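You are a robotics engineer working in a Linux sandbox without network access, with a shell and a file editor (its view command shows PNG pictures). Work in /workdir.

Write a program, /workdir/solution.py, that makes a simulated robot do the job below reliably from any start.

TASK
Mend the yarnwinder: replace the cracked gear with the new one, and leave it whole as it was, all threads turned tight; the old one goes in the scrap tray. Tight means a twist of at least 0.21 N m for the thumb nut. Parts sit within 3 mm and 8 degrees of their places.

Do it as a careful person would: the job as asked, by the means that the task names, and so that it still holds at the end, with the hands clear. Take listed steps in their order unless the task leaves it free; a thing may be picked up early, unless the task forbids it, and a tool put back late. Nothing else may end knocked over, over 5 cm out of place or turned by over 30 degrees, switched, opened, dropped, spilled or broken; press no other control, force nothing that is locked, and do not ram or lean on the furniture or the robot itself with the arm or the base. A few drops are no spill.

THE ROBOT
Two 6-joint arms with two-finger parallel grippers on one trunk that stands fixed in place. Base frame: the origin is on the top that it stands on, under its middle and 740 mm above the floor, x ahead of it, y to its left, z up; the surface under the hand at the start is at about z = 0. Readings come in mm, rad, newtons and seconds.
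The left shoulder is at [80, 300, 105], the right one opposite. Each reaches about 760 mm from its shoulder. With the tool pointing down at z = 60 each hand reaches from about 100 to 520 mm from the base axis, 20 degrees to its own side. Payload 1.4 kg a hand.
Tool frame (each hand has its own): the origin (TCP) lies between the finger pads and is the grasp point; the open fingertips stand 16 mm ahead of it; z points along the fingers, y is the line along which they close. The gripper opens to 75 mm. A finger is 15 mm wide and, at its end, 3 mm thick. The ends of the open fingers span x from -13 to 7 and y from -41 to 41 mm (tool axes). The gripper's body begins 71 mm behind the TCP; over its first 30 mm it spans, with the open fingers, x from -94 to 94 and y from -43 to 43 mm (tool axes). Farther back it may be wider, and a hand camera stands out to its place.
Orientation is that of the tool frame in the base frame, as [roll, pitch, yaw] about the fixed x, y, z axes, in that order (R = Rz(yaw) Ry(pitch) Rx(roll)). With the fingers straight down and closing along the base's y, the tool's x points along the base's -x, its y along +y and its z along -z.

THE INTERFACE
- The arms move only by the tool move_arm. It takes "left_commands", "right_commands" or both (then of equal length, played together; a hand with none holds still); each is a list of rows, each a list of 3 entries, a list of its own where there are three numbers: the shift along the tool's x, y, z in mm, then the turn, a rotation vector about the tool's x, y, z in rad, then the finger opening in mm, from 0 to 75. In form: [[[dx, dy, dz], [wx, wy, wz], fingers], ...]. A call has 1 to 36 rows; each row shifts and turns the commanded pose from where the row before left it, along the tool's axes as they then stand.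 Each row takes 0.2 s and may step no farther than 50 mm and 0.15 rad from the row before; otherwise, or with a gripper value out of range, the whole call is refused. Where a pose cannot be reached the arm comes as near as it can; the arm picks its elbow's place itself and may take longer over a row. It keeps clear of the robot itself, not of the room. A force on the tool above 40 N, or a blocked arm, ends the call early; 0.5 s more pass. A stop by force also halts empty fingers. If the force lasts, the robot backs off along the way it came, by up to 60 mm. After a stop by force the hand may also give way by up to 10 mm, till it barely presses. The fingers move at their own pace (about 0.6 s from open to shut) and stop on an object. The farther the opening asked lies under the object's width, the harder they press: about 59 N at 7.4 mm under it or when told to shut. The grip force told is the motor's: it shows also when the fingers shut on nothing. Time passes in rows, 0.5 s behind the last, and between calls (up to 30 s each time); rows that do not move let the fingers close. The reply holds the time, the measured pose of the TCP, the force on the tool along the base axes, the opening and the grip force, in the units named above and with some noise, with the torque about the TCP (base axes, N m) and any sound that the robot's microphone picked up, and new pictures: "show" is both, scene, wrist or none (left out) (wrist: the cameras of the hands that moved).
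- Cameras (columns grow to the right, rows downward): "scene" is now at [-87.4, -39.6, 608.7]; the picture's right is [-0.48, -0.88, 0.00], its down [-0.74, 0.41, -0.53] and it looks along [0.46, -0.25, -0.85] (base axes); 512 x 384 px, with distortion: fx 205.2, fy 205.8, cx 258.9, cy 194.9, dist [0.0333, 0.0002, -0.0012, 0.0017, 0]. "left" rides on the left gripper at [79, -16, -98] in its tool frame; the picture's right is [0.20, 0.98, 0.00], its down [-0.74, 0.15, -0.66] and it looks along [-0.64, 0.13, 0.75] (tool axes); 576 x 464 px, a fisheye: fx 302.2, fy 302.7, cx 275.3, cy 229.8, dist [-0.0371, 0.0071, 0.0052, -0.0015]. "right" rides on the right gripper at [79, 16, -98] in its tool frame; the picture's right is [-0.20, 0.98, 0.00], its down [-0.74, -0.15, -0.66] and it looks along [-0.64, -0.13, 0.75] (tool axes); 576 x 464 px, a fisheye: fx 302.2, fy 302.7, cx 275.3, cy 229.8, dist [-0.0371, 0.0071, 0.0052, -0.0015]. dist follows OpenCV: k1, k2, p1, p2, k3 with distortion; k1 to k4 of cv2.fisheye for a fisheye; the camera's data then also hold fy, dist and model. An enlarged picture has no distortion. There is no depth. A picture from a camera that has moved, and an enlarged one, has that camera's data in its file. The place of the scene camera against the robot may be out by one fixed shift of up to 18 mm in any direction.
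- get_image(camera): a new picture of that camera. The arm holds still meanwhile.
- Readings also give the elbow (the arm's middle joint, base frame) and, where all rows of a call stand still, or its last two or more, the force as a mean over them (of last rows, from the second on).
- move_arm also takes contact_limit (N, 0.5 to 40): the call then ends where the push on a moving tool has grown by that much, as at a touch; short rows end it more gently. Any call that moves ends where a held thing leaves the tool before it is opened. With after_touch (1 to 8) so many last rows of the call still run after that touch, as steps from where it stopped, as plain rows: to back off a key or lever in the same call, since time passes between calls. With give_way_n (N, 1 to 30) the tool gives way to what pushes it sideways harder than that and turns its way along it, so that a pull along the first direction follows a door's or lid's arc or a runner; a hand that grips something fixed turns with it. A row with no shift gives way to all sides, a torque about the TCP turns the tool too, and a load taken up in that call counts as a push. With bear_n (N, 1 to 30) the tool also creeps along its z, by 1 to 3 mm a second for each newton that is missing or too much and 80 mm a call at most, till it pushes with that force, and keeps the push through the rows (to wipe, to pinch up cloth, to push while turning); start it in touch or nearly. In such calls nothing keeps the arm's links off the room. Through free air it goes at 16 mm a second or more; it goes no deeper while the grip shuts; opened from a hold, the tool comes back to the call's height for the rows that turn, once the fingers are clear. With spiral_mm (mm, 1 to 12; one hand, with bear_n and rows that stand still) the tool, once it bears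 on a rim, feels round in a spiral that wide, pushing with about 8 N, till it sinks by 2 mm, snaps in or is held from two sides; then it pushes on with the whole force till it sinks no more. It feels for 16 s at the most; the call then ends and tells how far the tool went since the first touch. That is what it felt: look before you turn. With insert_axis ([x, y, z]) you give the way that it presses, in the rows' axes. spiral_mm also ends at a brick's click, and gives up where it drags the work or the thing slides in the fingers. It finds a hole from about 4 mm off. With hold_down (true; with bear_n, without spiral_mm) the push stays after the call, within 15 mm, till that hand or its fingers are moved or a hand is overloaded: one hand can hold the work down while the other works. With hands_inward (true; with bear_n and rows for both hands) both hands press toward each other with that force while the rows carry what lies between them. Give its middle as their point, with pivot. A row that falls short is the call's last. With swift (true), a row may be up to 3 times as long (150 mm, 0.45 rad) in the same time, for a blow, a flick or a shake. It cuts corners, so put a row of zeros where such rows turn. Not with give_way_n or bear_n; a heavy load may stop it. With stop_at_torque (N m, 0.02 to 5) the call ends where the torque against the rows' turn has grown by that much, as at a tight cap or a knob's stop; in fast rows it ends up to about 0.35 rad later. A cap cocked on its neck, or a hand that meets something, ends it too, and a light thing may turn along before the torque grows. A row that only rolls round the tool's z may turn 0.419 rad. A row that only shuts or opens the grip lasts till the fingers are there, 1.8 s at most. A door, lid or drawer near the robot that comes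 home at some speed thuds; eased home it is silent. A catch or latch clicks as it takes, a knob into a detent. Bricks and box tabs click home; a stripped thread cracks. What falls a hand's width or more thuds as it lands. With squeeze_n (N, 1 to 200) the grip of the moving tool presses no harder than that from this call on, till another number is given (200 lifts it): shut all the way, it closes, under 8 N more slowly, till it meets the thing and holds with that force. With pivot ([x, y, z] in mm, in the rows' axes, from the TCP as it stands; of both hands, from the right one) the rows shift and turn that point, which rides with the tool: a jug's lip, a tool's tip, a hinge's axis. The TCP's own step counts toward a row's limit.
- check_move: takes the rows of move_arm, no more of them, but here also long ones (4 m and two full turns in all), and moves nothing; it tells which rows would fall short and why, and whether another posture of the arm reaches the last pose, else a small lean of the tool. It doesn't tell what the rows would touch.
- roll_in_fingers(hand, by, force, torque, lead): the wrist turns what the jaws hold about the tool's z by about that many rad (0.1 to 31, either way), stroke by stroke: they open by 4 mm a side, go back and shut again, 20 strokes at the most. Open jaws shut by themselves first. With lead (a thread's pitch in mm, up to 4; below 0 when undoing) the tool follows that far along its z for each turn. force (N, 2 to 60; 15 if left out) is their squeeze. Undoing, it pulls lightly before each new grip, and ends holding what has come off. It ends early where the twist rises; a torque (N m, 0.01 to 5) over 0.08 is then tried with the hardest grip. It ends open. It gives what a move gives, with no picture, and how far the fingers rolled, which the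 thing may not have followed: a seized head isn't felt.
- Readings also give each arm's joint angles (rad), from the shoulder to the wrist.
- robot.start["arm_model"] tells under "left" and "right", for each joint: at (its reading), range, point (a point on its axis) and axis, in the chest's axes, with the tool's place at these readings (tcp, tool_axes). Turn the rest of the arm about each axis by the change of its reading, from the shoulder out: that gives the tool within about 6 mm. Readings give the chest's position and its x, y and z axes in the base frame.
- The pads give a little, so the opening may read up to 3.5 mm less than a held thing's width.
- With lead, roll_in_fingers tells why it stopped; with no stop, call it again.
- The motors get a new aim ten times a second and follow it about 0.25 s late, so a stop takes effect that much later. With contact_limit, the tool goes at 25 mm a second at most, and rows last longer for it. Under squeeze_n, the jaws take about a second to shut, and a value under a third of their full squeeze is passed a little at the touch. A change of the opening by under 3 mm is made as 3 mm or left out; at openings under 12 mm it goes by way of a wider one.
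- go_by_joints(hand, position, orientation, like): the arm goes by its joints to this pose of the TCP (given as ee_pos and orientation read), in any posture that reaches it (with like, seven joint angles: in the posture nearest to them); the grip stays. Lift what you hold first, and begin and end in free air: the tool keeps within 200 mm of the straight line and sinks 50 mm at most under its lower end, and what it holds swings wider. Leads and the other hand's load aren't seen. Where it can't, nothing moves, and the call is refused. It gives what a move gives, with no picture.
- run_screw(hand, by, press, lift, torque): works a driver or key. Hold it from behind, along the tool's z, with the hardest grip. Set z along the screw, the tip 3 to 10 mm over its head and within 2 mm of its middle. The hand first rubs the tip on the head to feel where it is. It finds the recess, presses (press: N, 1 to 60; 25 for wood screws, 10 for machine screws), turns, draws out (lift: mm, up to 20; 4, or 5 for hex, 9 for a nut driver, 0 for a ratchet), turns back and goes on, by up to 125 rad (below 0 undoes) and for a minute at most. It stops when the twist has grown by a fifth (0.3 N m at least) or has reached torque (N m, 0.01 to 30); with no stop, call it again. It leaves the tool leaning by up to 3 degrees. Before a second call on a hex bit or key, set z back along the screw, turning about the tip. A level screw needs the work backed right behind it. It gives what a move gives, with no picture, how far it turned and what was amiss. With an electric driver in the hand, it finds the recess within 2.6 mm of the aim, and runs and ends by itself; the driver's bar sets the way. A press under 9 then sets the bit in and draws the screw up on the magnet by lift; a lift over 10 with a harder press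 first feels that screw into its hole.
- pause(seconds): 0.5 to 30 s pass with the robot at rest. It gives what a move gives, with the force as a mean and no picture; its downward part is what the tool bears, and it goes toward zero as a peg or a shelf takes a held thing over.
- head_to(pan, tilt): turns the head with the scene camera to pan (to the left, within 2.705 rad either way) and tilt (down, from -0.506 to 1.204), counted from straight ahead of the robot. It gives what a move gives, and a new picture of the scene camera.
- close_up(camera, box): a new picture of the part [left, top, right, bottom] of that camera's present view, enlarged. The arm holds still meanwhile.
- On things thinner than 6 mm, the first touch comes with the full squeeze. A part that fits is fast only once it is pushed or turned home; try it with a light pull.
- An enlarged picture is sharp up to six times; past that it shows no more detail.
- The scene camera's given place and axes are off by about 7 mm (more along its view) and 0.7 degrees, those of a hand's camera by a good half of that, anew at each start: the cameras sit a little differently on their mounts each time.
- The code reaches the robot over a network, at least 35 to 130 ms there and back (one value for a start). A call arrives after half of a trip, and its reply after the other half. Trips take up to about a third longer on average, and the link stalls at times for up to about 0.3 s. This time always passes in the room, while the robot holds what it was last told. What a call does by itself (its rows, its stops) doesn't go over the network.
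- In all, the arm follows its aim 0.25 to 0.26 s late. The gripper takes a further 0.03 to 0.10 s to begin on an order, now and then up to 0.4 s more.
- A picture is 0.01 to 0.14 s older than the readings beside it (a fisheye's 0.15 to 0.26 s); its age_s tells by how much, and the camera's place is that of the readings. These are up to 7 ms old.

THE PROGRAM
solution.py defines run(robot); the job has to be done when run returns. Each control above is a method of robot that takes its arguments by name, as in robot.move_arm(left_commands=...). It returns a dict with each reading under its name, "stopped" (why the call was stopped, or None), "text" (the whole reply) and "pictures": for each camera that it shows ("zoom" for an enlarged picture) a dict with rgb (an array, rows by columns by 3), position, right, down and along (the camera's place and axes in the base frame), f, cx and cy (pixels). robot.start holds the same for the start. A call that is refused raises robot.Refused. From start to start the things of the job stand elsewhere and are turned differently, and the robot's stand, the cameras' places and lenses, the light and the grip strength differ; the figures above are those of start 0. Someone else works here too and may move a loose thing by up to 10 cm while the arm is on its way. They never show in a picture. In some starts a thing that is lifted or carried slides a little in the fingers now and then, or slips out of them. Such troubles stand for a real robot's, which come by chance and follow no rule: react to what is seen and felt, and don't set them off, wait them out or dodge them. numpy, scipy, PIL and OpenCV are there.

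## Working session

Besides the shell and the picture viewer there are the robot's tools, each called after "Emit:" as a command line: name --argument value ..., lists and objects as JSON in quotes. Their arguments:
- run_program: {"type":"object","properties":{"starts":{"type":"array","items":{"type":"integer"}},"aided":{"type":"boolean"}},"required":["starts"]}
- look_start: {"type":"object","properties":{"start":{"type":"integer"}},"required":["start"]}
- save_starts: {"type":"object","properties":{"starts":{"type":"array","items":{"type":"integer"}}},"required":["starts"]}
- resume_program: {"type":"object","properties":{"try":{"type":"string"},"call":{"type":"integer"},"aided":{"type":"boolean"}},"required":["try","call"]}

Start 0 reads:
t: 0.0
left_ee_pos: [399.3, 296.4, 114.0]
left_orientation: [-3.133, 0.009, -3.136]
left_ft_force: [0.0, -0.9, 0.4]
left_moment: [0.02, -0.03, 0.01]
left_width: 75.0
left_grip_force: 0.1
left_joint angles: [0.005, 0.426, 0.0, 1.349, 1.358, 1.562, 0.012]
left_elbow: [189.0, 299.1, 345.0]
right_ee_pos: [308.2, -296.6, 130.3]
right_orientation: [3.133, 0.005, 3.133]
right_ft_force: [-0.4, 0.6, -1.6]
right_moment: [0.02, 0.0, 0.03]
right_width: 75.0
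right_grip_force: 0.0
right_joint angles: [0.005, 0.072, 0.0, 1.73, 1.335, 1.562, 0.014]
right_elbow: [98.9, -300.0, 367.9]
chest position: [0.1, -0.2, 104.9]
chest axes: [[1.0, 0.0, 0.0], [0.0, 1.0, 0.0], [0.0, 0.0, 1.0]]
head pan, tilt: [-0.499, 1.012]
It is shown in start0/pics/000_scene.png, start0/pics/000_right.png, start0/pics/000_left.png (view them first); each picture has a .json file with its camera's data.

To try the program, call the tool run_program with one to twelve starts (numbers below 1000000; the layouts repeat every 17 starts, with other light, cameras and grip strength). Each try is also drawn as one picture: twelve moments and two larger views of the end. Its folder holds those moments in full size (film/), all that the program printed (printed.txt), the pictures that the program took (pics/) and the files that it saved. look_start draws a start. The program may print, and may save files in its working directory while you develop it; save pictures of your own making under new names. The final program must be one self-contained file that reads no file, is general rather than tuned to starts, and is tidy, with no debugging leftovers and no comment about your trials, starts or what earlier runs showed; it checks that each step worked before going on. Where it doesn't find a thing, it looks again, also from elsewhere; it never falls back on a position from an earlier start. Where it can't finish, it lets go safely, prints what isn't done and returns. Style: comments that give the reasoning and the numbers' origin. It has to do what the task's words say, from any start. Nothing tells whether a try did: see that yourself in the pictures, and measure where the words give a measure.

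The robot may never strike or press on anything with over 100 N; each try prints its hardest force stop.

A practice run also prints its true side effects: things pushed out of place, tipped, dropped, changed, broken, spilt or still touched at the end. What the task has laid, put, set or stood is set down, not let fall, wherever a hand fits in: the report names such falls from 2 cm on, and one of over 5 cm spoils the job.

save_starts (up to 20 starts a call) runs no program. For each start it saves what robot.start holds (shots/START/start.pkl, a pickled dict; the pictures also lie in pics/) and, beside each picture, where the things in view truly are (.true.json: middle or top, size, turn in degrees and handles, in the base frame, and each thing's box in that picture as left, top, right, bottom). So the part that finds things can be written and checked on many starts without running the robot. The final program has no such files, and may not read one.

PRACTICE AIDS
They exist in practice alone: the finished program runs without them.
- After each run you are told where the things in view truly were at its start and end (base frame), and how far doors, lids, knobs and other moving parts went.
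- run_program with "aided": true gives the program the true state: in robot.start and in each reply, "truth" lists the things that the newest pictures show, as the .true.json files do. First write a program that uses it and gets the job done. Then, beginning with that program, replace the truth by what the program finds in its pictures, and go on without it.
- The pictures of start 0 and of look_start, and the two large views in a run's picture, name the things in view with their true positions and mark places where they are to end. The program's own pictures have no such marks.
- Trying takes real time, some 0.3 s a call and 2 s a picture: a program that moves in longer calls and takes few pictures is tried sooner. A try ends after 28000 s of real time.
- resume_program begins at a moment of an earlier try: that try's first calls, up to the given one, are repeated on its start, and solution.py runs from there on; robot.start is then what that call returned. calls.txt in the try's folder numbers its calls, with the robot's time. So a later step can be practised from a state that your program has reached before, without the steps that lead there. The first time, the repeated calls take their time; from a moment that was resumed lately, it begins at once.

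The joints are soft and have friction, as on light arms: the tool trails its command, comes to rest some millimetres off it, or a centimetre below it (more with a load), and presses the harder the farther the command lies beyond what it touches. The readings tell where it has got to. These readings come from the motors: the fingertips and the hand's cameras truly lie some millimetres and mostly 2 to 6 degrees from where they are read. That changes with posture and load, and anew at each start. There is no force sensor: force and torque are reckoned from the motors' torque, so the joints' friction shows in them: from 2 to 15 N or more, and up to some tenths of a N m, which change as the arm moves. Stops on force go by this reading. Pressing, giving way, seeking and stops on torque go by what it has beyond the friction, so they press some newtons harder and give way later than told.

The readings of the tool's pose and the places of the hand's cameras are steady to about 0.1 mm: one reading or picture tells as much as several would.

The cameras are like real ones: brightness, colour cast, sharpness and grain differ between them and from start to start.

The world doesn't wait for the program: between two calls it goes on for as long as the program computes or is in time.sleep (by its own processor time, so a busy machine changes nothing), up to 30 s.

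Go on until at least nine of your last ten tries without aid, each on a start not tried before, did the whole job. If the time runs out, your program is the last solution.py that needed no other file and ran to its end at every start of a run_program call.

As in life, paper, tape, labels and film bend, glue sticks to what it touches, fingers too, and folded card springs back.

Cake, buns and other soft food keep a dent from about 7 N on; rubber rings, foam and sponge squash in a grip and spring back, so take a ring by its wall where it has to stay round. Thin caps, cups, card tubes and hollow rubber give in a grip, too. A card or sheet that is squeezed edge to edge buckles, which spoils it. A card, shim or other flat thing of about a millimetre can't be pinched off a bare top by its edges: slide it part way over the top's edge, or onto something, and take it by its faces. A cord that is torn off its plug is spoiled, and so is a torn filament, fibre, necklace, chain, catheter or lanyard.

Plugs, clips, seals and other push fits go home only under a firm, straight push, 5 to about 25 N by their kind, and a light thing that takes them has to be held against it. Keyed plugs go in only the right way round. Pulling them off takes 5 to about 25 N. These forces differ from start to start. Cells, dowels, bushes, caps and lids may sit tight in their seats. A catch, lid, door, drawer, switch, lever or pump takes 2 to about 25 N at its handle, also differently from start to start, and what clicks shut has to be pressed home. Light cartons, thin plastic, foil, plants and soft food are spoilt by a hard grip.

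```bash
cd /workdir; ls -laR . | head -60; cat start0/pics/*.json; nproc; python3 -c "import numpy, scipy, cv2; print(numpy.__version__, scipy.__version__, cv2.__version__)"
```

```text
.:
total 16
drwxr-xr-x  4 agent agent 4096 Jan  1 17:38 .
drwxr-xr-x 22 root  root  4096 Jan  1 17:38 ..
drwxr-xr-x  2 agent agent 4096 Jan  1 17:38 pics
drwxr-xr-x  3 agent agent 4096 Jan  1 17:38 start0

./pics:
total 8
drwxr-xr-x 2 agent agent 4096 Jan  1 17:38 .
drwxr-xr-x 4 agent agent 4096 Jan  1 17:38 ..

./start0:
total 12
drwxr-xr-x 3 agent agent 4096 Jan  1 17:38 .
drwxr-xr-x 4 agent agent 4096 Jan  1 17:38 ..
drwxr-xr-x 2 agent agent 4096 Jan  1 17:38 pics

./start0/pics:
total 964
drwxr-xr-x 2 agent agent   4096 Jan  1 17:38 .
drwxr-xr-x 3 agent agent   4096 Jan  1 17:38 ..
-rw-r--r-- 1 agent agent    271 Jan  1  1970 000_left.json
-rw-r--r-- 1 agent agent 330935 Jan  1  1970 000_left.png
-rw-r--r-- 1 agent agent    273 Jan  1  1970 000_right.json
-rw-r--r-- 1 agent agent 354663 Jan  1  1970 000_right.png
-rw-r--r-- 1 agent agent    274 Jan  1  1970 000_scene.json
-rw-r--r-- 1 agent agent 274820 Jan  1  1970 000_scene.png
{"position": [319.8, 280.4, 210.9], "right": [-0.2105, 0.9775, -0.0089], "down": [0.7302, 0.1633, 0.6634], "along": [0.65, 0.1331, -0.7481], "f": 302.2, "cx": 275.3, "cy": 229.8, "fy": 302.7, "dist": [-0.0371, 0.0071, 0.0052, -0.0015], "model": "fisheye", "age_s": 0.194}{"position": [229.3, -279.9, 227.9], "right": [0.2103, 0.9775, 0.0124], "down": [0.7333, -0.166, 0.6593], "along": [0.6466, -0.1295, -0.7519], "f": 302.2, "cx": 275.3, "cy": 229.8, "fy": 302.7, "dist": [-0.0371, 0.0071, 0.0052, -0.0015], "model": "fisheye", "age_s": 0.208}{"position": [-87.4, -39.6, 608.7], "right": [-0.4788, -0.8779, 0.0], "down": [-0.7448, 0.4062, -0.5294], "along": [0.4648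, -0.2535, -0.8484], "f": 205.2, "cx": 258.9, "cy": 194.9, "fy": 205.8, "dist": [0.0333, 0.0002, -0.0012, 0.0017, 0], "model": "radial", "age_s": 0.023}2
2.3.5 1.16.1 4.12.0
```

View /workdir/start0/pics/000_scene.png

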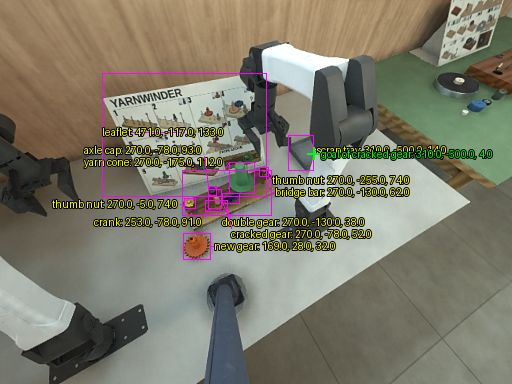

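View /workdir/start0/pics/000_right.png

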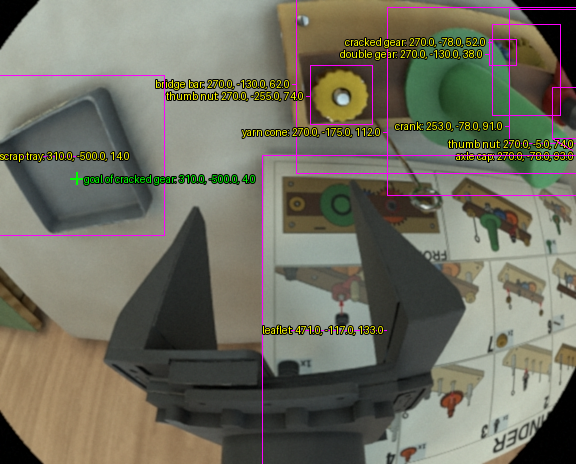

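View /workdir/start0/pics/000_left.png

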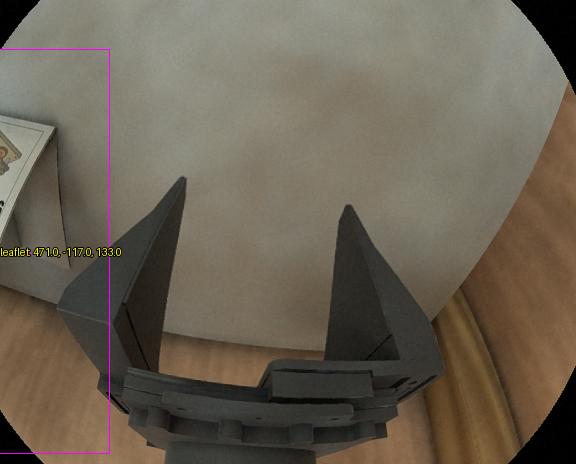

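Emit:
save_starts --starts '[0,1,2,3,4,5,6,7,8,9,10,11,12,13,14,15,16]'

```text
shots/0: start.pkl, pics/000_scene.true.json, pics/000_right.true.json, pics/000_left.true.json
shots/1: start.pkl, pics/000_scene.true.json, pics/000_right.true.json, pics/000_left.true.json
shots/2: start.pkl, pics/000_scene.true.json, pics/000_right.true.json, pics/000_left.true.json
shots/3: start.pkl, pics/000_scene.true.json, pics/000_right.true.json, pics/000_left.true.json
shots/4: start.pkl, pics/000_scene.true.json, pics/000_right.true.json, pics/000_left.true.json
shots/5: start.pkl, pics/000_scene.true.json, pics/000_right.true.json, pics/000_left.true.json
shots/6: start.pkl, pics/000_scene.true.json, pics/000_right.true.json, pics/000_left.true.json
shots/7: start.pkl, pics/000_scene.true.json, pics/000_right.true.json, pics/000_left.true.json
shots/8: start.pkl, pics/000_scene.true.json, pics/000_right.true.json, pics/000_left.true.json
shots/9: start.pkl, pics/000_scene.true.json, pics/000_right.true.json, pics/000_left.true.json
shots/10: start.pkl, pics/000_scene.true.json, pics/000_right.true.json, pics/000_left.true.json
shots/11: start.pkl, pics/000_scene.true.json, pics/000_right.true.json, pics/000_left.true.json
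shots/12: start.pkl, pics/000_scene.true.json, pics/000_right.true.json, pics/000_left.true.json
shots/13: start.pkl, pics/000_scene.true.json, pics/000_right.true.json, pics/000_left.true.json
shots/14: start.pkl, pics/000_scene.true.json, pics/000_right.true.json, pics/000_left.true.json
shots/15: start.pkl, pics/000_scene.true.json, pics/000_right.true.json, pics/000_left.true.json
shots/16: start.pkl, pics/000_scene.true.json, pics/000_right.true.json, pics/000_left.true.json
```

Emit:
look_start --start 1

```text
t: 0.0
left_ee_pos: [399.8, 296.5, 129.5]
left_orientation: [-3.133, 0.01, -3.136]
left_ft_force: [-0.2, -0.1, 0.5]
left_moment: [-0.02, 0.02, 0.01]
left_width: 75.0
left_grip_force: 0.1
left_joint angles: [0.005, 0.431, 0.0, 1.278, 1.422, 1.562, 0.01]
left_elbow: [189.6, 299.0, 345.0]
right_ee_pos: [308.6, -296.9, 130.2]
right_orientation: [3.136, 0.007, 3.136]
right_ft_force: [-0.1, 0.0, -0.1]
right_moment: [0.0, -0.01, -0.03]
right_width: 75.0
right_grip_force: 0.2
right_joint angles: [0.007, 0.072, 0.0, 1.73, 1.333, 1.566, 0.012]
right_elbow: [99.0, -300.0, 368.0]
chest position: [0.0, -0.0, 104.9]
chest axes: [[1.0, 0.0, 0.0], [0.0, 1.0, 0.0], [0.0, 0.0, 1.0]]
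head pan, tilt: [-0.351, 0.997]
pictures: runs/002_start1/pics/000_scene.png, runs/002_start1/pics/000_right.png, runs/002_start1/pics/000_left.png
```

```bash
cd /workdir; cat shots/0/pics/000_scene.true.json | python3 -m json.tool | tr -d ' \n' | sed 's/},{/},\n{/g'; echo; python3 -c "
import pickle
d=pickle.load(open('shots/0/start.pkl','rb'))
for k,v in d.items():
    if k=='pictures':
        for c,p in v.items(): print(c,{a:(b.shape if hasattr(b,'shape') else b) for a,b in p.items()})
    else: print(k,v)
"
```

```text
{"time_s":0.0,"things":[{"name":"newgear","centre":[169.0,28.0,32.0],"size":[77.0,77.0,64.0],"yaw":-160.0,"tilt":0,"foot_top_z":[0.0,64.0],"box":[183,233,210,259]},
{"name":"doublegear","centre":[270.0,-130.0,38.0],"size":[65.0,65.0,35.0],"yaw":-90.0,"tilt":0,"foot_top_z":[20.0,55.0],"box":[222,193,239,203]},
{"name":"bridgebar","centre":[270.0,-130.0,62.0],"size":[286.0,42.0,11.0],"yaw":-90.0,"tilt":0,"foot_top_z":[56.0,67.0],"box":[182,170,271,215]},
{"name":"crank","centre":[253.0,-78.0,91.0],"size":[30.0,63.0,43.0],"yaw":-90.0,"tilt":1,"foot_top_z":[70.0,113.0],"box":[208,189,221,208]},
{"name":"yarncone","centre":[270.0,-175.0,112.0],"size":[80.0,80.0,85.0],"yaw":-90.0,"tilt":0,"foot_top_z":[70.0,155.0],"box":[229,162,254,193]},
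{"name":"thumbnut","centre":[270.0,-5.0,74.0],"size":[30.0,30.0,15.0],"yaw":-90.0,"tilt":0,"foot_top_z":[67.0,82.0],"box":[184,198,195,208]},
{"name":"thumbnut","centre":[270.0,-255.0,74.0],"size":[30.0,30.0,15.0],"yaw":-90.0,"tilt":0,"foot_top_z":[67.0,82.0],"box":[259,167,268,176]},
{"name":"axlecap","centre":[270.0,-78.0,93.0],"size":[22.0,22.0,15.0],"yaw":-90.0,"tilt":0,"foot_top_z":[85.0,100.0],"box":[208,186,216,195]},
{"name":"crackedgear","centre":[270.0,-78.0,52.0],"size":[77.0,77.0,64.0],"yaw":-90.0,"tilt":0,"foot_top_z":[20.0,84.0],"box":[205,200,227,211]},
{"name":"scrap","top":[310.0,-500.0,4.0],"size":[144.0,124.0],"yaw":-90.0},
{"name":"scraptray","centre":[310.0,-500.0,14.0],"size":[150.0,130.0,28.0],"yaw":-90.0,"tilt":0,"foot_top_z":[0.0,28.0],"box":[288,135,313,170]},
{"name":"leaflet","centre":[471.0,-117.0,133.0],"size":[420.0,193.0,265.0],"yaw":-99.0,"tilt":0,"foot_top_z":[0.0,265.0],"box":[102,73,266,196]}]}
stopped None
text t: 0.0
left_ee_pos: [399.3, 296.4, 114.0]
left_orientation: [-3.133, 0.009, -3.136]
left_ft_force: [0.0, -0.9, 0.4]
left_moment: [0.02, -0.03, 0.01]
left_width: 75.0
left_grip_force: 0.1
left_joint angles: [0.005, 0.426, 0.0, 1.349, 1.358, 1.562, 0.012]
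left_elbow: [189.0, 299.1, 345.0]
right_ee_pos: [308.2, -296.6, 130.3]
right_orientation: [3.133, 0.005, 3.133]
right_ft_force: [-0.4, 0.6, -1.6]
right_moment: [0.02, 0.0, 0.03]
right_width: 75.0
right_grip_force: 0.0
right_joint angles: [0.005, 0.072, 0.0, 1.73, 1.335, 1.562, 0.014]
right_elbow: [98.9, -300.0, 367.9]
chest position: [0.1, -0.2, 104.9]
chest axes: [[1.0, 0.0, 0.0], [0.0, 1.0, 0.0], [0.0, 0.0, 1.0]]
head pan, tilt: [-0.499, 1.012]
t 0.0
left_ee_pos [399.3, 296.4, 114.0]
left_orientation [-3.133, 0.009, -3.136]
left_ft_force [0.0, -0.9, 0.4]
left_moment [0.02, -0.03, 0.01]
left_width 75.0
left_grip_force 0.1
left_joint angles [0.005, 0.426, 0.0, 1.349, 1.358, 1.562, 0.012]
left_elbow [189.0, 299.1, 345.0]
right_ee_pos [308.2, -296.6, 130.3]
right_orientation [3.133, 0.005, 3.133]
right_ft_force [-0.4, 0.6, -1.6]
right_moment [0.02, 0.0, 0.03]
right_width 75.0
right_grip_force 0.0
right_joint angles [0.005, 0.072, 0.0, 1.73, 1.335, 1.562, 0.014]
right_elbow [98.9, -300.0, 367.9]
chest position [0.1, -0.2, 104.9]
chest axes [[1.0, 0.0, 0.0], [0.0, 1.0, 0.0], [0.0, 0.0, 1.0]]
head pan, tilt [-0.499, 1.012]
scene {'position': (3,), 'right': (3,), 'down': (3,), 'along': (3,), 'f': 205.2, 'cx': 258.9, 'cy': 194.9, 'fy': 205.8, 'dist': (5,), 'model': 'radial', 'age_s': 0.023, 'rgb': (384, 512, 3)}
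right {'position': (3,), 'right': (3,), 'down': (3,), 'along': (3,), 'f': 302.2, 'cx': 275.3, 'cy': 229.8, 'fy': 302.7, 'dist': (4,), 'model': 'fisheye', 'age_s': 0.208, 'rgb': (464, 576, 3)}
left {'position': (3,), 'right': (3,), 'down': (3,), 'along': (3,), 'f': 302.2, 'cx': 275.3, 'cy': 229.8, 'fy': 302.7, 'dist': (4,), 'model': 'fisheye', 'age_s': 0.194, 'rgb': (464, 576, 3)}
arm_model {'left': {'at': [0.00541, 0.42586, 0.00017, 1.34862, 1.35752, 1.56207, 0.01152], 'range': [[-2.58309, 3.01942], [-1.53589, 2.05949], [0.0, 0.0], [0.03491, 3.05433], [-1.53589, 1.53589], [0.03491, 3.10669], [-2.05949, 2.05949]], 'point': [[60.0, 300.0, -40.9], [80.0, 299.9, 0.0], [80.0, 299.9, 0.0], [189.1, 299.3, 240.5], [441.1, 297.9, 249.6], [481.3, 297.7, 176.0], [442.2, 297.6, 140.3]], 'axis': [[0.0, 0.0, -1.0], [0.0054, 1.0, 0.0], [0.0, 0.0, 0.0], [0.0054, 1.0, 0.0], [0.0054, 1.0, 0.0], [0.9999, -0.0054, 0.0096], [-0.0096, 0.0088, 0.9999]], 'slides': [False, False, False, False, False, False, False], 'tcp': [399.4, 296.2, 8.9], 'tool_axes': [[-0.9999, -0.0061, -0.0095], [-0.006, 0.9999, -0.0089], [0.0096, -0.0088, -0.9999]]}, 'right': {'at': [0.00541, 0.07156, 0.0, 1.7298, 1.33535, 1.56155, 0.01466], 'range': [[-2.58309, 3.01942], [-1.53589, 2.05949], [0.0, 0.0], [0.03491, 3.05433], [-1.53589, 1.53589], [0.03491, 3.10669], [-2.05949, 2.05949]], 'point': [[60.0, -300.0, -40.9], [80.0, -299.9, 0.0], [80.0, -299.9, 0.0], [98.9, -299.8, 263.4], [351.1, -298.4, 265.8], [391.0, -298.2, 192.0], [351.6, -298.1, 156.5]], 'axis': [[0.0, 0.0, 1.0], [-0.0054, 1.0, 0.0], [0.0, 0.0, 0.0], [-0.0054, 1.0, 0.0], [-0.0054, 1.0, 0.0], [-1.0, -0.0054, -0.0049], [0.0048, 0.0093, -0.9999]], 'slides': [False, False, False, False, False, False, False], 'tcp': [308.3, -296.5, 25.3], 'tool_axes': [[-0.9999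, 0.0092, -0.0047], [0.0092, 0.9999, 0.0094], [0.0048, 0.0093, -0.9999]]}}
```

View /workdir/runs/002_start1/pics/000_scene.png

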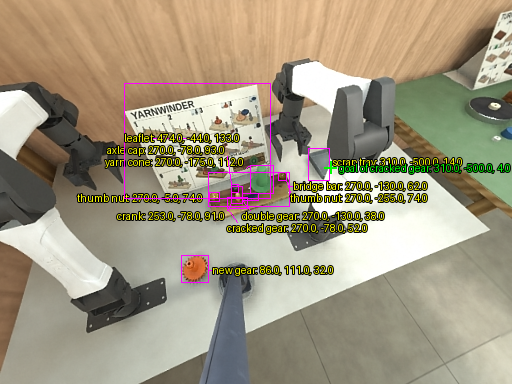

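```bash
cd /workdir; python3 -c "
import json,pickle
for s in range(17):
    th={}
    for c in ['scene','right','left']:
        d=json.load(open(f'shots/{s}/pics/000_{c}.true.json'))
        for t in d['things']:
            k=t['name']+(str(t['centre'][1]) if 'nut' in t['name'] else '')
            th[k]=t
    st=pickle.load(open(f'shots/{s}/start.pkl','rb'))
    print('START',s, st['left_ee_pos'],st['right_ee_pos'],st['head pan, tilt'],st['chest position'], st['pictures']['scene']['position'])
    for k,t in th.items():
        print('   ',k,t.get('centre',t.get('top')),t['size'],t['yaw'],t.get('tilt'),t.get('foot_top_z'))
"
```

```text
START 0 [399.3, 296.4, 114.0] [308.2, -296.6, 130.3] [-0.499, 1.012] [0.1, -0.2, 104.9] [-87.4 -39.6 608.7]
    new gear [169.0, 28.0, 32.0] [77.0, 77.0, 64.0] -160.0 0 [0.0, 64.0]
    double gear [270.0, -130.0, 38.0] [65.0, 65.0, 35.0] -90.0 0 [20.0, 55.0]
    bridge bar [270.0, -130.0, 62.0] [286.0, 42.0, 11.0] -90.0 0 [56.0, 67.0]
    crank [253.0, -78.0, 91.0] [30.0, 63.0, 43.0] -90.0 1 [70.0, 113.0]
    yarn cone [270.0, -175.0, 112.0] [80.0, 80.0, 85.0] -90.0 0 [70.0, 155.0]
    thumb nut-5.0 [270.0, -5.0, 74.0] [30.0, 30.0, 15.0] -90.0 0 [67.0, 82.0]
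    thumb nut-255.0 [270.0, -255.0, 74.0] [30.0, 30.0, 15.0] -90.0 0 [67.0, 82.0]
    axle cap [270.0, -78.0, 93.0] [22.0, 22.0, 15.0] -90.0 0 [85.0, 100.0]
    cracked gear [270.0, -78.0, 52.0] [77.0, 77.0, 64.0] -90.0 0 [20.0, 84.0]
    scrap [310.0, -500.0, 4.0] [144.0, 124.0] -90.0 None None
    scrap tray [310.0, -500.0, 14.0] [150.0, 130.0, 28.0] -90.0 0 [0.0, 28.0]
    leaflet [471.0, -117.0, 133.0] [420.0, 193.0, 265.0] -99.0 0 [0.0, 265.0]
START 1 [399.8, 296.5, 129.5] [308.6, -296.9, 130.2] [-0.351, 0.997] [0.0, -0.0, 104.9] [-81.  -28.9 610.1]
    new gear [86.0, 111.0, 32.0] [77.0, 77.0, 64.0] 82.0 0 [0.0, 64.0]
    double gear [270.0, -130.0, 38.0] [65.0, 65.0, 35.0] -90.0 0 [20.0, 55.0]
    bridge bar [270.0, -130.0, 62.0] [286.0, 42.0, 11.0] -90.0 0 [56.0, 67.0]
    crank [253.0, -78.0, 91.0] [30.0, 63.0, 43.0] -90.0 1 [70.0, 113.0]
    yarn cone [270.0, -175.0, 112.0] [80.0, 80.0, 85.0] -90.0 0 [70.0, 155.0]
    thumb nut-5.0 [270.0, -5.0, 74.0] [30.0, 30.0, 15.0] -90.0 0 [67.0, 82.0]
    thumb nut-255.0 [270.0, -255.0, 74.0] [30.0, 30.0, 15.0] -90.0 0 [67.0, 82.0]
    axle cap [270.0, -78.0, 93.0] [22.0, 22.0, 15.0] -90.0 0 [85.0, 100.0]
    cracked gear [270.0, -78.0, 52.0] [77.0, 77.0, 64.0] -90.0 0 [20.0, 84.0]
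    scrap [310.0, -500.0, 4.0] [144.0, 124.0] -90.0 None None
    scrap tray [310.0, -500.0, 14.0] [150.0, 130.0, 28.0] -90.0 0 [0.0, 28.0]
    leaflet [474.0, -44.0, 133.0] [420.0, 193.0, 265.0] -89.0 0 [0.0, 265.0]
START 2 [399.5, 296.3, 118.6] [399.7, -296.3, 130.6] [-0.396, 0.908] [-0.0, -0.1, 104.9] [-75.8 -35.2 617.9]
    new gear [224.0, 122.0, 32.0] [77.0, 77.0, 64.0] -76.0 0 [0.0, 64.0]
    double gear [320.0, -80.0, 38.0] [65.0, 65.0, 35.0] -90.0 0 [20.0, 55.0]
    bridge bar [320.0, -80.0, 62.0] [286.0, 42.0, 11.0] -90.0 0 [56.0, 67.0]
    crank [303.0, -28.0, 91.0] [30.0, 63.0, 43.0] -90.0 1 [70.0, 113.0]
    yarn cone [320.0, -125.0, 112.0] [80.0, 80.0, 85.0] -90.0 0 [70.0, 155.0]
    thumb nut45.0 [320.0, 45.0, 74.0] [30.0, 30.0, 15.0] -90.0 0 [67.0, 82.0]
    thumb nut-205.0 [320.0, -205.0, 74.0] [30.0, 30.0, 15.0] -90.0 0 [67.0, 82.0]
    axle cap [320.0, -28.0, 93.0] [22.0, 22.0, 15.0] -90.0 0 [85.0, 100.0]
    cracked gear [320.0, -28.0, 52.0] [77.0, 77.0, 64.0] -90.0 0 [20.0, 84.0]
    scrap [360.0, -450.0, 4.0] [144.0, 124.0] -90.0 None None
    scrap tray [360.0, -450.0, 14.0] [150.0, 130.0, 28.0] -90.0 0 [0.0, 28.0]
    leaflet [561.0, -11.0, 133.0] [420.0, 193.0, 265.0] -80.0 0 [0.0, 265.0]
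START 3 [399.2, 296.0, 131.7] [399.6, -296.6, 130.9] [-0.452, 0.916] [0.1, 0.0, 105.0] [-78.6 -39.6 617.1]
    new gear [360.0, 94.0, 32.0] [77.0, 77.0, 64.0] -80.0 0 [0.0, 64.0]
    double gear [320.0, -180.0, 38.0] [65.0, 65.0, 35.0] -88.0 0 [20.0, 55.0]
    bridge bar [320.0, -180.0, 62.0] [286.0, 42.0, 11.0] -90.0 0 [56.0, 67.0]
    crank [303.0, -128.0, 91.0] [30.0, 63.0, 43.0] -90.0 1 [70.0, 113.0]
    yarn cone [320.0, -225.0, 112.0] [80.0, 80.0, 85.0] -98.0 0 [70.0, 155.0]
    thumb nut-55.0 [320.0, -55.0, 74.0] [30.0, 30.0, 15.0] -90.0 0 [67.0, 82.0]
    thumb nut-305.0 [320.0, -305.0, 74.0] [30.0, 30.0, 15.0] -90.0 0 [67.0, 82.0]
    axle cap [320.0, -128.0, 93.0] [22.0, 22.0, 15.0] -90.0 0 [85.0, 100.0]
    cracked gear [320.0, -128.0, 52.0] [77.0, 77.0, 64.0] -90.0 0 [20.0, 84.0]
    scrap [360.0, -550.0, 4.0] [144.0, 124.0] -90.0 None None
    scrap tray [360.0, -550.0, 14.0] [150.0, 130.0, 28.0] -90.0 0 [0.0, 28.0]
    leaflet [599.0, -55.0, 133.0] [420.0, 193.0, 265.0] -99.0 0 [0.0, 265.0]
START 4 [399.8, 296.0, 130.4] [399.7, -296.5, 130.8] [-0.298, 1.031] [-0.0, 0.1, 104.9] [-82.5 -23.8 607. ]
    new gear [317.0, 194.0, 32.0] [77.0, 77.0, 64.0] -115.0 0 [0.0, 64.0]
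    double gear [320.0, -30.0, 38.0] [65.0, 65.0, 35.0] -90.0 0 [20.0, 55.0]
    bridge bar [320.0, -30.0, 62.0] [286.0, 42.0, 11.0] -90.0 0 [56.0, 67.0]
    crank [303.0, 22.0, 91.0] [30.0, 63.0, 43.0] -90.0 1 [70.0, 113.0]
    yarn cone [320.0, -75.0, 112.0] [80.0, 80.0, 85.0] -90.0 0 [70.0, 155.0]
    thumb nut95.0 [320.0, 95.0, 74.0] [30.0, 30.0, 15.0] -90.0 0 [67.0, 82.0]
    thumb nut-155.0 [320.0, -155.0, 74.0] [30.0, 30.0, 15.0] -90.0 0 [67.0, 82.0]
    axle cap [320.0, 22.0, 93.0] [22.0, 22.0, 15.0] -90.0 0 [85.0, 100.0]
    cracked gear [320.0, 22.0, 52.0] [77.0, 77.0, 64.0] -90.0 0 [20.0, 84.0]
    scrap [360.0, -400.0, 4.0] [144.0, 124.0] -90.0 None None
    scrap tray [360.0, -400.0, 14.0] [150.0, 130.0, 28.0] -90.0 0 [0.0, 28.0]
    leaflet [535.0, -52.0, 133.0] [420.0, 193.0, 265.0] -81.0 0 [0.0, 265.0]
START 5 [399.9, 296.3, 112.4] [399.2, -296.7, 130.8] [-0.079, 0.956] [0.1, 0.1, 105.1] [-73.   -6.8 613.4]
    new gear [411.0, 258.0, 32.0] [77.0, 77.0, 64.0] 11.0 0 [0.0, 64.0]
    double gear [320.0, 20.0, 38.0] [65.0, 65.0, 35.0] -90.0 0 [20.0, 55.0]
    bridge bar [320.0, 20.0, 62.0] [286.0, 42.0, 11.0] -90.0 0 [56.0, 67.0]
    crank [303.0, 72.0, 91.0] [30.0, 63.0, 43.0] -90.0 1 [70.0, 113.0]
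    yarn cone [320.0, -25.0, 112.0] [80.0, 80.0, 85.0] -90.0 0 [70.0, 155.0]
    thumb nut145.0 [320.0, 145.0, 74.0] [30.0, 30.0, 15.0] -90.0 0 [67.0, 82.0]
    thumb nut-105.0 [320.0, -105.0, 74.0] [30.0, 30.0, 15.0] -90.0 0 [67.0, 82.0]
    axle cap [320.0, 72.0, 93.0] [22.0, 22.0, 15.0] -90.0 0 [85.0, 100.0]
    cracked gear [320.0, 72.0, 52.0] [77.0, 77.0, 64.0] -90.0 0 [20.0, 84.0]
    scrap [360.0, -350.0, 4.0] [144.0, 124.0] -90.0 None None
    scrap tray [360.0, -350.0, 14.0] [150.0, 130.0, 28.0] -90.0 0 [0.0, 28.0]
    leaflet [570.0, -36.0, 133.0] [420.0, 193.0, 265.0] -100.0 0 [0.0, 265.0]
START 6 [399.6, 296.4, 116.9] [399.5, -297.4, 130.6] [-0.466, 1.079] [-0.1, -0.1, 105.0] [-91.3 -34.6 603.4]
    new gear [214.0, 111.0, 32.0] [77.0, 77.0, 64.0] 25.0 0 [0.0, 64.0]
    double gear [320.0, -179.0, 38.0] [65.0, 65.0, 35.0] -87.0 0 [20.0, 55.0]
    bridge bar [320.0, -180.0, 62.0] [286.0, 42.0, 11.0] -90.0 0 [56.0, 67.0]
    crank [303.0, -128.0, 91.0] [30.0, 63.0, 43.0] -90.0 1 [70.0, 113.0]
    yarn cone [320.0, -225.0, 112.0] [80.0, 80.0, 85.0] -103.0 0 [70.0, 155.0]
    thumb nut-55.0 [320.0, -55.0, 74.0] [30.0, 30.0, 15.0] -90.0 0 [67.0, 82.0]
    thumb nut-305.0 [320.0, -305.0, 74.0] [30.0, 30.0, 15.0] -90.0 0 [67.0, 82.0]
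    axle cap [320.0, -128.0, 93.0] [22.0, 22.0, 15.0] -90.0 0 [85.0, 100.0]
    cracked gear [320.0, -128.0, 52.0] [77.0, 77.0, 64.0] -90.0 0 [20.0, 84.0]
    scrap [360.0, -550.0, 4.0] [144.0, 124.0] -90.0 None None
    leaflet [509.0, -99.0, 133.0] [420.0, 193.0, 265.0] -80.0 0 [0.0, 265.0]
    scrap tray [360.0, -550.0, 14.0] [150.0, 130.0, 28.0] -90.0 0 [0.0, 28.0]
START 7 [400.1, 296.3, 110.9] [308.8, -297.2, 130.2] [-0.34, 1.201] [0.0, 0.0, 105.0] [-98.3 -21.9 594.8]
    new gear [165.0, 120.0, 32.0] [77.0, 77.0, 64.0] -33.0 0 [0.0, 64.0]
    double gear [220.0, -130.0, 38.0] [65.0, 65.0, 35.0] -90.0 0 [20.0, 55.0]
    bridge bar [220.0, -130.0, 62.0] [286.0, 42.0, 11.0] -90.0 0 [56.0, 67.0]
    crank [203.0, -78.0, 91.0] [30.0, 63.0, 43.0] -90.0 1 [70.0, 113.0]
    yarn cone [220.0, -175.0, 112.0] [80.0, 80.0, 85.0] -90.0 0 [70.0, 155.0]
    thumb nut-5.0 [220.0, -5.0, 74.0] [30.0, 30.0, 15.0] -90.0 0 [67.0, 82.0]
    thumb nut-255.0 [220.0, -255.0, 74.0] [30.0, 30.0, 15.0] -90.0 0 [67.0, 82.0]
    axle cap [220.0, -78.0, 93.0] [22.0, 22.0, 15.0] -90.0 0 [85.0, 100.0]
    cracked gear [220.0, -78.0, 52.0] [77.0, 77.0, 64.0] -90.0 0 [20.0, 84.0]
    scrap [260.0, -500.0, 4.0] [144.0, 124.0] -90.0 None None
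    scrap tray [260.0, -500.0, 14.0] [150.0, 130.0, 28.0] -90.0 0 [0.0, 28.0]
    leaflet [451.0, -28.0, 133.0] [420.0, 193.0, 265.0] -101.0 0 [0.0, 265.0]
START 8 [399.9, 296.8, 129.9] [399.9, -296.9, 130.5] [-0.305, 0.787] [-0.1, 0.0, 104.9] [-64.9 -29.9 629.4]
    new gear [325.0, 143.0, 32.0] [77.0, 77.0, 64.0] -140.0 0 [0.0, 64.0]
    double gear [320.0, -130.0, 38.0] [65.0, 65.0, 35.0] -90.0 0 [20.0, 55.0]
    bridge bar [320.0, -130.0, 62.0] [286.0, 42.0, 11.0] -90.0 0 [56.0, 67.0]
    crank [303.0, -78.0, 91.0] [30.0, 63.0, 43.0] -90.0 1 [70.0, 113.0]
    yarn cone [320.0, -175.0, 112.0] [80.0, 80.0, 85.0] -90.0 0 [70.0, 155.0]
    thumb nut-5.0 [320.0, -5.0, 74.0] [30.0, 30.0, 15.0] -90.0 0 [67.0, 82.0]
    thumb nut-255.0 [320.0, -255.0, 74.0] [30.0, 30.0, 15.0] -90.0 0 [67.0, 82.0]
    axle cap [320.0, -78.0, 93.0] [22.0, 22.0, 15.0] -90.0 0 [85.0, 100.0]
    cracked gear [320.0, -78.0, 52.0] [77.0, 77.0, 64.0] -90.0 0 [20.0, 84.0]
    scrap [360.0, -500.0, 4.0] [144.0, 124.0] -90.0 None None
    scrap tray [360.0, -500.0, 14.0] [150.0, 130.0, 28.0] -90.0 0 [0.0, 28.0]
    leaflet [604.0, -22.0, 133.0] [420.0, 193.0, 265.0] -99.0 0 [0.0, 265.0]
START 9 [400.1, 297.1, 133.8] [399.4, -296.2, 130.9] [-0.166, 0.89] [-0.2, -0.1, 104.9] [-68.7 -15.2 619.5]
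    new gear [193.0, 217.0, 32.0] [77.0, 77.0, 64.0] 48.0 0 [0.0, 64.0]
    double gear [320.0, -80.0, 38.0] [65.0, 65.0, 35.0] -90.0 0 [20.0, 55.0]
    bridge bar [320.0, -80.0, 62.0] [286.0, 42.0, 11.0] -90.0 0 [56.0, 67.0]
    crank [303.0, -28.0, 91.0] [30.0, 63.0, 43.0] -90.0 1 [70.0, 113.0]
    yarn cone [320.0, -125.0, 112.0] [80.0, 80.0, 85.0] -90.0 0 [70.0, 155.0]
    thumb nut45.0 [320.0, 45.0, 74.0] [30.0, 30.0, 15.0] -90.0 0 [67.0, 82.0]
    thumb nut-205.0 [320.0, -205.0, 74.0] [30.0, 30.0, 15.0] -90.0 0 [67.0, 82.0]
    axle cap [320.0, -28.0, 93.0] [22.0, 22.0, 15.0] -90.0 0 [85.0, 100.0]
    cracked gear [320.0, -28.0, 52.0] [77.0, 77.0, 64.0] -90.0 0 [20.0, 84.0]
    scrap [360.0, -450.0, 4.0] [144.0, 124.0] -90.0 None None
    scrap tray [360.0, -450.0, 14.0] [150.0, 130.0, 28.0] -90.0 0 [0.0, 28.0]
    leaflet [587.0, -1.0, 133.0] [420.0, 193.0, 265.0] -94.0 0 [0.0, 265.0]
START 10 [399.8, 296.5, 121.2] [301.2, -241.1, 130.1] [-0.813, 1.04] [0.2, -0.0, 105.0] [-104.8  -58.5  606.5]
    new gear [91.0, -135.0, 32.0] [77.0, 77.0, 64.0] -50.0 0 [0.0, 64.0]
    double gear [220.0, -130.0, 38.0] [65.0, 65.0, 35.0] -90.0 0 [20.0, 55.0]
    bridge bar [220.0, -130.0, 62.0] [286.0, 42.0, 11.0] -90.0 0 [56.0, 67.0]
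    crank [203.0, -78.0, 91.0] [30.0, 63.0, 43.0] -90.0 1 [70.0, 113.0]
    yarn cone [220.0, -175.0, 112.0] [80.0, 80.0, 85.0] -90.0 0 [70.0, 155.0]
    thumb nut-5.0 [220.0, -5.0, 74.0] [30.0, 30.0, 15.0] -90.0 0 [67.0, 82.0]
    thumb nut-255.0 [220.0, -255.0, 74.0] [30.0, 30.0, 15.0] -90.0 0 [67.0, 82.0]
    axle cap [220.0, -78.0, 93.0] [22.0, 22.0, 15.0] -90.0 0 [85.0, 100.0]
    cracked gear [220.0, -78.0, 52.0] [77.0, 77.0, 64.0] -90.0 0 [20.0, 84.0]
    scrap [260.0, -500.0, 4.0] [144.0, 124.0] -90.0 None None
    leaflet [411.0, -104.0, 133.0] [420.0, 193.0, 265.0] -88.0 0 [0.0, 265.0]
    scrap tray [260.0, -500.0, 14.0] [150.0, 130.0, 28.0] -90.0 0 [0.0, 28.0]
START 11 [399.9, 296.2, 130.2] [308.6, -296.6, 130.4] [-0.361, 0.944] [0.1, -0.1, 105.0] [-77.4 -31.2 614.5]
    new gear [238.0, 146.0, 32.0] [77.0, 77.0, 64.0] -118.0 0 [0.0, 64.0]
    double gear [220.0, -80.0, 38.0] [65.0, 65.0, 35.0] -90.0 0 [20.0, 55.0]
    bridge bar [220.0, -80.0, 62.0] [286.0, 42.0, 11.0] -90.0 0 [56.0, 67.0]
    crank [203.0, -28.0, 91.0] [30.0, 63.0, 43.0] -90.0 1 [70.0, 113.0]
    yarn cone [220.0, -125.0, 112.0] [80.0, 80.0, 85.0] -90.0 0 [70.0, 155.0]
    thumb nut45.0 [220.0, 45.0, 74.0] [30.0, 30.0, 15.0] -90.0 0 [67.0, 82.0]
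    thumb nut-205.0 [220.0, -205.0, 74.0] [30.0, 30.0, 15.0] -90.0 0 [67.0, 82.0]
    axle cap [220.0, -28.0, 93.0] [22.0, 22.0, 15.0] -90.0 0 [85.0, 100.0]
    cracked gear [220.0, -28.0, 52.0] [77.0, 77.0, 64.0] -90.0 0 [20.0, 84.0]
    scrap [260.0, -450.0, 4.0] [144.0, 124.0] -90.0 None None
    scrap tray [260.0, -450.0, 14.0] [150.0, 130.0, 28.0] -90.0 0 [0.0, 28.0]
    leaflet [495.0, -39.0, 133.0] [420.0, 193.0, 265.0] -102.0 0 [0.0, 265.0]
START 12 [399.7, 296.6, 132.9] [397.9, -296.6, 131.7] [-0.335, 0.897] [0.1, -0.0, 104.9] [-73.1 -30.3 618.8]
    new gear [282.0, -3.0, 32.0] [77.0, 77.0, 64.0] 10.0 0 [0.0, 64.0]
    double gear [320.0, -230.0, 38.0] [65.0, 65.0, 35.0] -90.0 0 [20.0, 55.0]
    bridge bar [320.0, -230.0, 62.0] [286.0, 42.0, 11.0] -90.0 0 [56.0, 67.0]
    crank [303.0, -178.0, 91.0] [30.0, 63.0, 43.0] -90.0 1 [70.0, 113.0]
    yarn cone [320.0, -275.0, 112.0] [80.0, 80.0, 85.0] -90.0 0 [70.0, 155.0]
    thumb nut-105.0 [320.0, -105.0, 74.0] [30.0, 30.0, 15.0] -90.0 0 [67.0, 82.0]
    thumb nut-355.0 [320.0, -355.0, 74.0] [30.0, 30.0, 15.0] -90.0 0 [67.0, 82.0]
    axle cap [320.0, -178.0, 93.0] [22.0, 22.0, 15.0] -90.0 0 [85.0, 100.0]
    cracked gear [320.0, -178.0, 52.0] [77.0, 77.0, 64.0] -90.0 0 [20.0, 84.0]
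    scrap [360.0, -600.0, 4.0] [144.0, 124.0] -90.0 None None
    leaflet [565.0, -285.0, 133.0] [420.0, 193.0, 265.0] -91.0 0 [0.0, 265.0]
    scrap tray [360.0, -600.0, 14.0] [150.0, 130.0, 28.0] -90.0 0 [0.0, 28.0]
START 13 [399.5, 296.3, 129.3] [308.2, -299.1, 130.4] [-0.361, 1.136] [-0.1, -0.1, 105.0] [-93.  -25.3 599.2]
    new gear [126.0, 46.0, 32.0] [77.0, 77.0, 64.0] -71.0 0 [0.0, 64.0]
    double gear [270.0, -130.0, 38.0] [65.0, 65.0, 35.0] -90.0 0 [20.0, 55.0]
    bridge bar [270.0, -130.0, 62.0] [286.0, 42.0, 11.0] -90.0 0 [56.0, 67.0]
    crank [253.0, -78.0, 91.0] [30.0, 63.0, 43.0] -90.0 1 [70.0, 113.0]
    yarn cone [270.0, -175.0, 112.0] [80.0, 80.0, 85.0] -90.0 0 [70.0, 155.0]
    thumb nut-5.0 [270.0, -5.0, 74.0] [30.0, 30.0, 15.0] -90.0 0 [67.0, 82.0]
    thumb nut-255.0 [270.0, -255.0, 74.0] [30.0, 30.0, 15.0] -90.0 0 [67.0, 82.0]
    axle cap [270.0, -78.0, 93.0] [22.0, 22.0, 15.0] -90.0 0 [85.0, 100.0]
    cracked gear [270.0, -78.0, 52.0] [77.0, 77.0, 64.0] -90.0 0 [20.0, 84.0]
    scrap [310.0, -500.0, 4.0] [144.0, 124.0] -90.0 None None
    leaflet [456.0, -144.0, 133.0] [420.0, 193.0, 265.0] -98.0 0 [0.0, 265.0]
    scrap tray [310.0, -500.0, 14.0] [150.0, 130.0, 28.0] -90.0 0 [0.0, 28.0]
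START 14 [399.8, 296.4, 123.9] [389.1, -218.9, 130.9] [-0.199, 0.942] [0.1, -0.0, 105.2] [-73.2 -17.6 614.8]
    new gear [234.0, 170.0, 32.0] [77.0, 77.0, 64.0] 84.0 0 [0.0, 64.0]
    double gear [270.0, -130.0, 38.0] [65.0, 65.0, 35.0] -90.0 0 [20.0, 55.0]
    bridge bar [270.0, -130.0, 62.0] [286.0, 42.0, 11.0] -90.0 0 [56.0, 67.0]
    crank [253.0, -78.0, 91.0] [30.0, 63.0, 43.0] -90.0 1 [70.0, 113.0]
    yarn cone [270.0, -175.0, 112.0] [80.0, 80.0, 85.0] -90.0 0 [70.0, 155.0]
    thumb nut-5.0 [270.0, -5.0, 74.0] [30.0, 30.0, 15.0] -90.0 0 [67.0, 82.0]
    thumb nut-255.0 [270.0, -255.0, 74.0] [30.0, 30.0, 15.0] -90.0 0 [67.0, 82.0]
    axle cap [270.0, -78.0, 93.0] [22.0, 22.0, 15.0] -90.0 0 [85.0, 100.0]
    cracked gear [270.0, -78.0, 52.0] [77.0, 77.0, 64.0] -90.0 0 [20.0, 84.0]
    scrap [310.0, -500.0, 4.0] [144.0, 124.0] -90.0 None None
    leaflet [485.0, -81.0, 133.0] [420.0, 193.0, 265.0] -86.0 0 [0.0, 265.0]
    scrap tray [310.0, -500.0, 14.0] [150.0, 130.0, 28.0] -90.0 0 [0.0, 28.0]
START 15 [399.0, 296.4, 132.2] [399.4, -296.9, 130.6] [-0.096, 0.944] [0.1, 0.1, 104.9] [-72.   -8.5 614.6]
    new gear [377.0, 291.0, 32.0] [77.0, 77.0, 64.0] 156.0 0 [0.0, 64.0]
    double gear [320.0, -30.0, 38.0] [65.0, 65.0, 35.0] -90.0 0 [20.0, 55.0]
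    bridge bar [320.0, -30.0, 62.0] [286.0, 42.0, 11.0] -90.0 0 [56.0, 67.0]
    crank [303.0, 22.0, 91.0] [30.0, 63.0, 43.0] -90.0 1 [70.0, 113.0]
    yarn cone [320.0, -75.0, 112.0] [80.0, 80.0, 85.0] -90.0 0 [70.0, 155.0]
    thumb nut95.0 [320.0, 95.0, 74.0] [30.0, 30.0, 15.0] -90.0 0 [67.0, 82.0]
    thumb nut-155.0 [320.0, -155.0, 74.0] [30.0, 30.0, 15.0] -90.0 0 [67.0, 82.0]
    axle cap [320.0, 22.0, 93.0] [22.0, 22.0, 15.0] -90.0 0 [85.0, 100.0]
    cracked gear [320.0, 22.0, 52.0] [77.0, 77.0, 64.0] -90.0 0 [20.0, 84.0]
    scrap [360.0, -400.0, 4.0] [144.0, 124.0] -90.0 None None
    scrap tray [360.0, -400.0, 14.0] [150.0, 130.0, 28.0] -90.0 0 [0.0, 28.0]
    leaflet [527.0, -68.0, 133.0] [420.0, 193.0, 265.0] -95.0 0 [0.0, 265.0]
START 16 [399.7, 296.0, 130.2] [399.8, -296.9, 130.8] [-0.035, 1.028] [-0.2, -0.0, 105.2] [-78.6  -2.8 607.5]
    new gear [350.0, 274.0, 32.0] [77.0, 77.0, 64.0] -175.0 0 [0.0, 64.0]
    double gear [320.0, 20.0, 38.0] [65.0, 65.0, 35.0] -90.0 0 [20.0, 55.0]
    bridge bar [320.0, 20.0, 62.0] [286.0, 42.0, 11.0] -90.0 0 [56.0, 67.0]
    crank [303.0, 72.0, 91.0] [30.0, 63.0, 43.0] -90.0 1 [70.0, 113.0]
    yarn cone [320.0, -25.0, 112.0] [80.0, 80.0, 85.0] -90.0 0 [70.0, 155.0]
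    thumb nut145.0 [320.0, 145.0, 74.0] [30.0, 30.0, 15.0] -90.0 0 [67.0, 82.0]
    thumb nut-105.0 [320.0, -105.0, 74.0] [30.0, 30.0, 15.0] -90.0 0 [67.0, 82.0]
    axle cap [320.0, 72.0, 93.0] [22.0, 22.0, 15.0] -90.0 0 [85.0, 100.0]
    cracked gear [320.0, 72.0, 52.0] [77.0, 77.0, 64.0] -90.0 0 [20.0, 84.0]
    scrap [360.0, -350.0, 4.0] [144.0, 124.0] -90.0 None None
    scrap tray [360.0, -350.0, 14.0] [150.0, 130.0, 28.0] -90.0 0 [0.0, 28.0]
    leaflet [571.0, 135.0, 133.0] [420.0, 193.0, 265.0] -72.0 0 [0.0, 265.0]
```

```bash
cd /workdir; mkdir -p work; python3 -c "
import pickle,cv2,numpy as np
ims=[]
for s in range(17):
    st=pickle.load(open(f'shots/{s}/start.pkl','rb'))
    im=st['pictures']['scene']['rgb'][:,:,::-1].copy()
    cv2.putText(im,str(s),(5,20),0,0.7,(0,0,255),2)
    ims.append(im)
ims.append(np.zeros_like(ims[0]))
cv2.imwrite('work/m1.png',np.vstack([np.hstack(ims[i*3:i*3+3]) for i in range(3)]))
cv2.imwrite('work/m2.png',np.vstack([np.hstack(ims[i*3:i*3+3]) for i in range(3,6)]))
"
```

```text
(no output)
```

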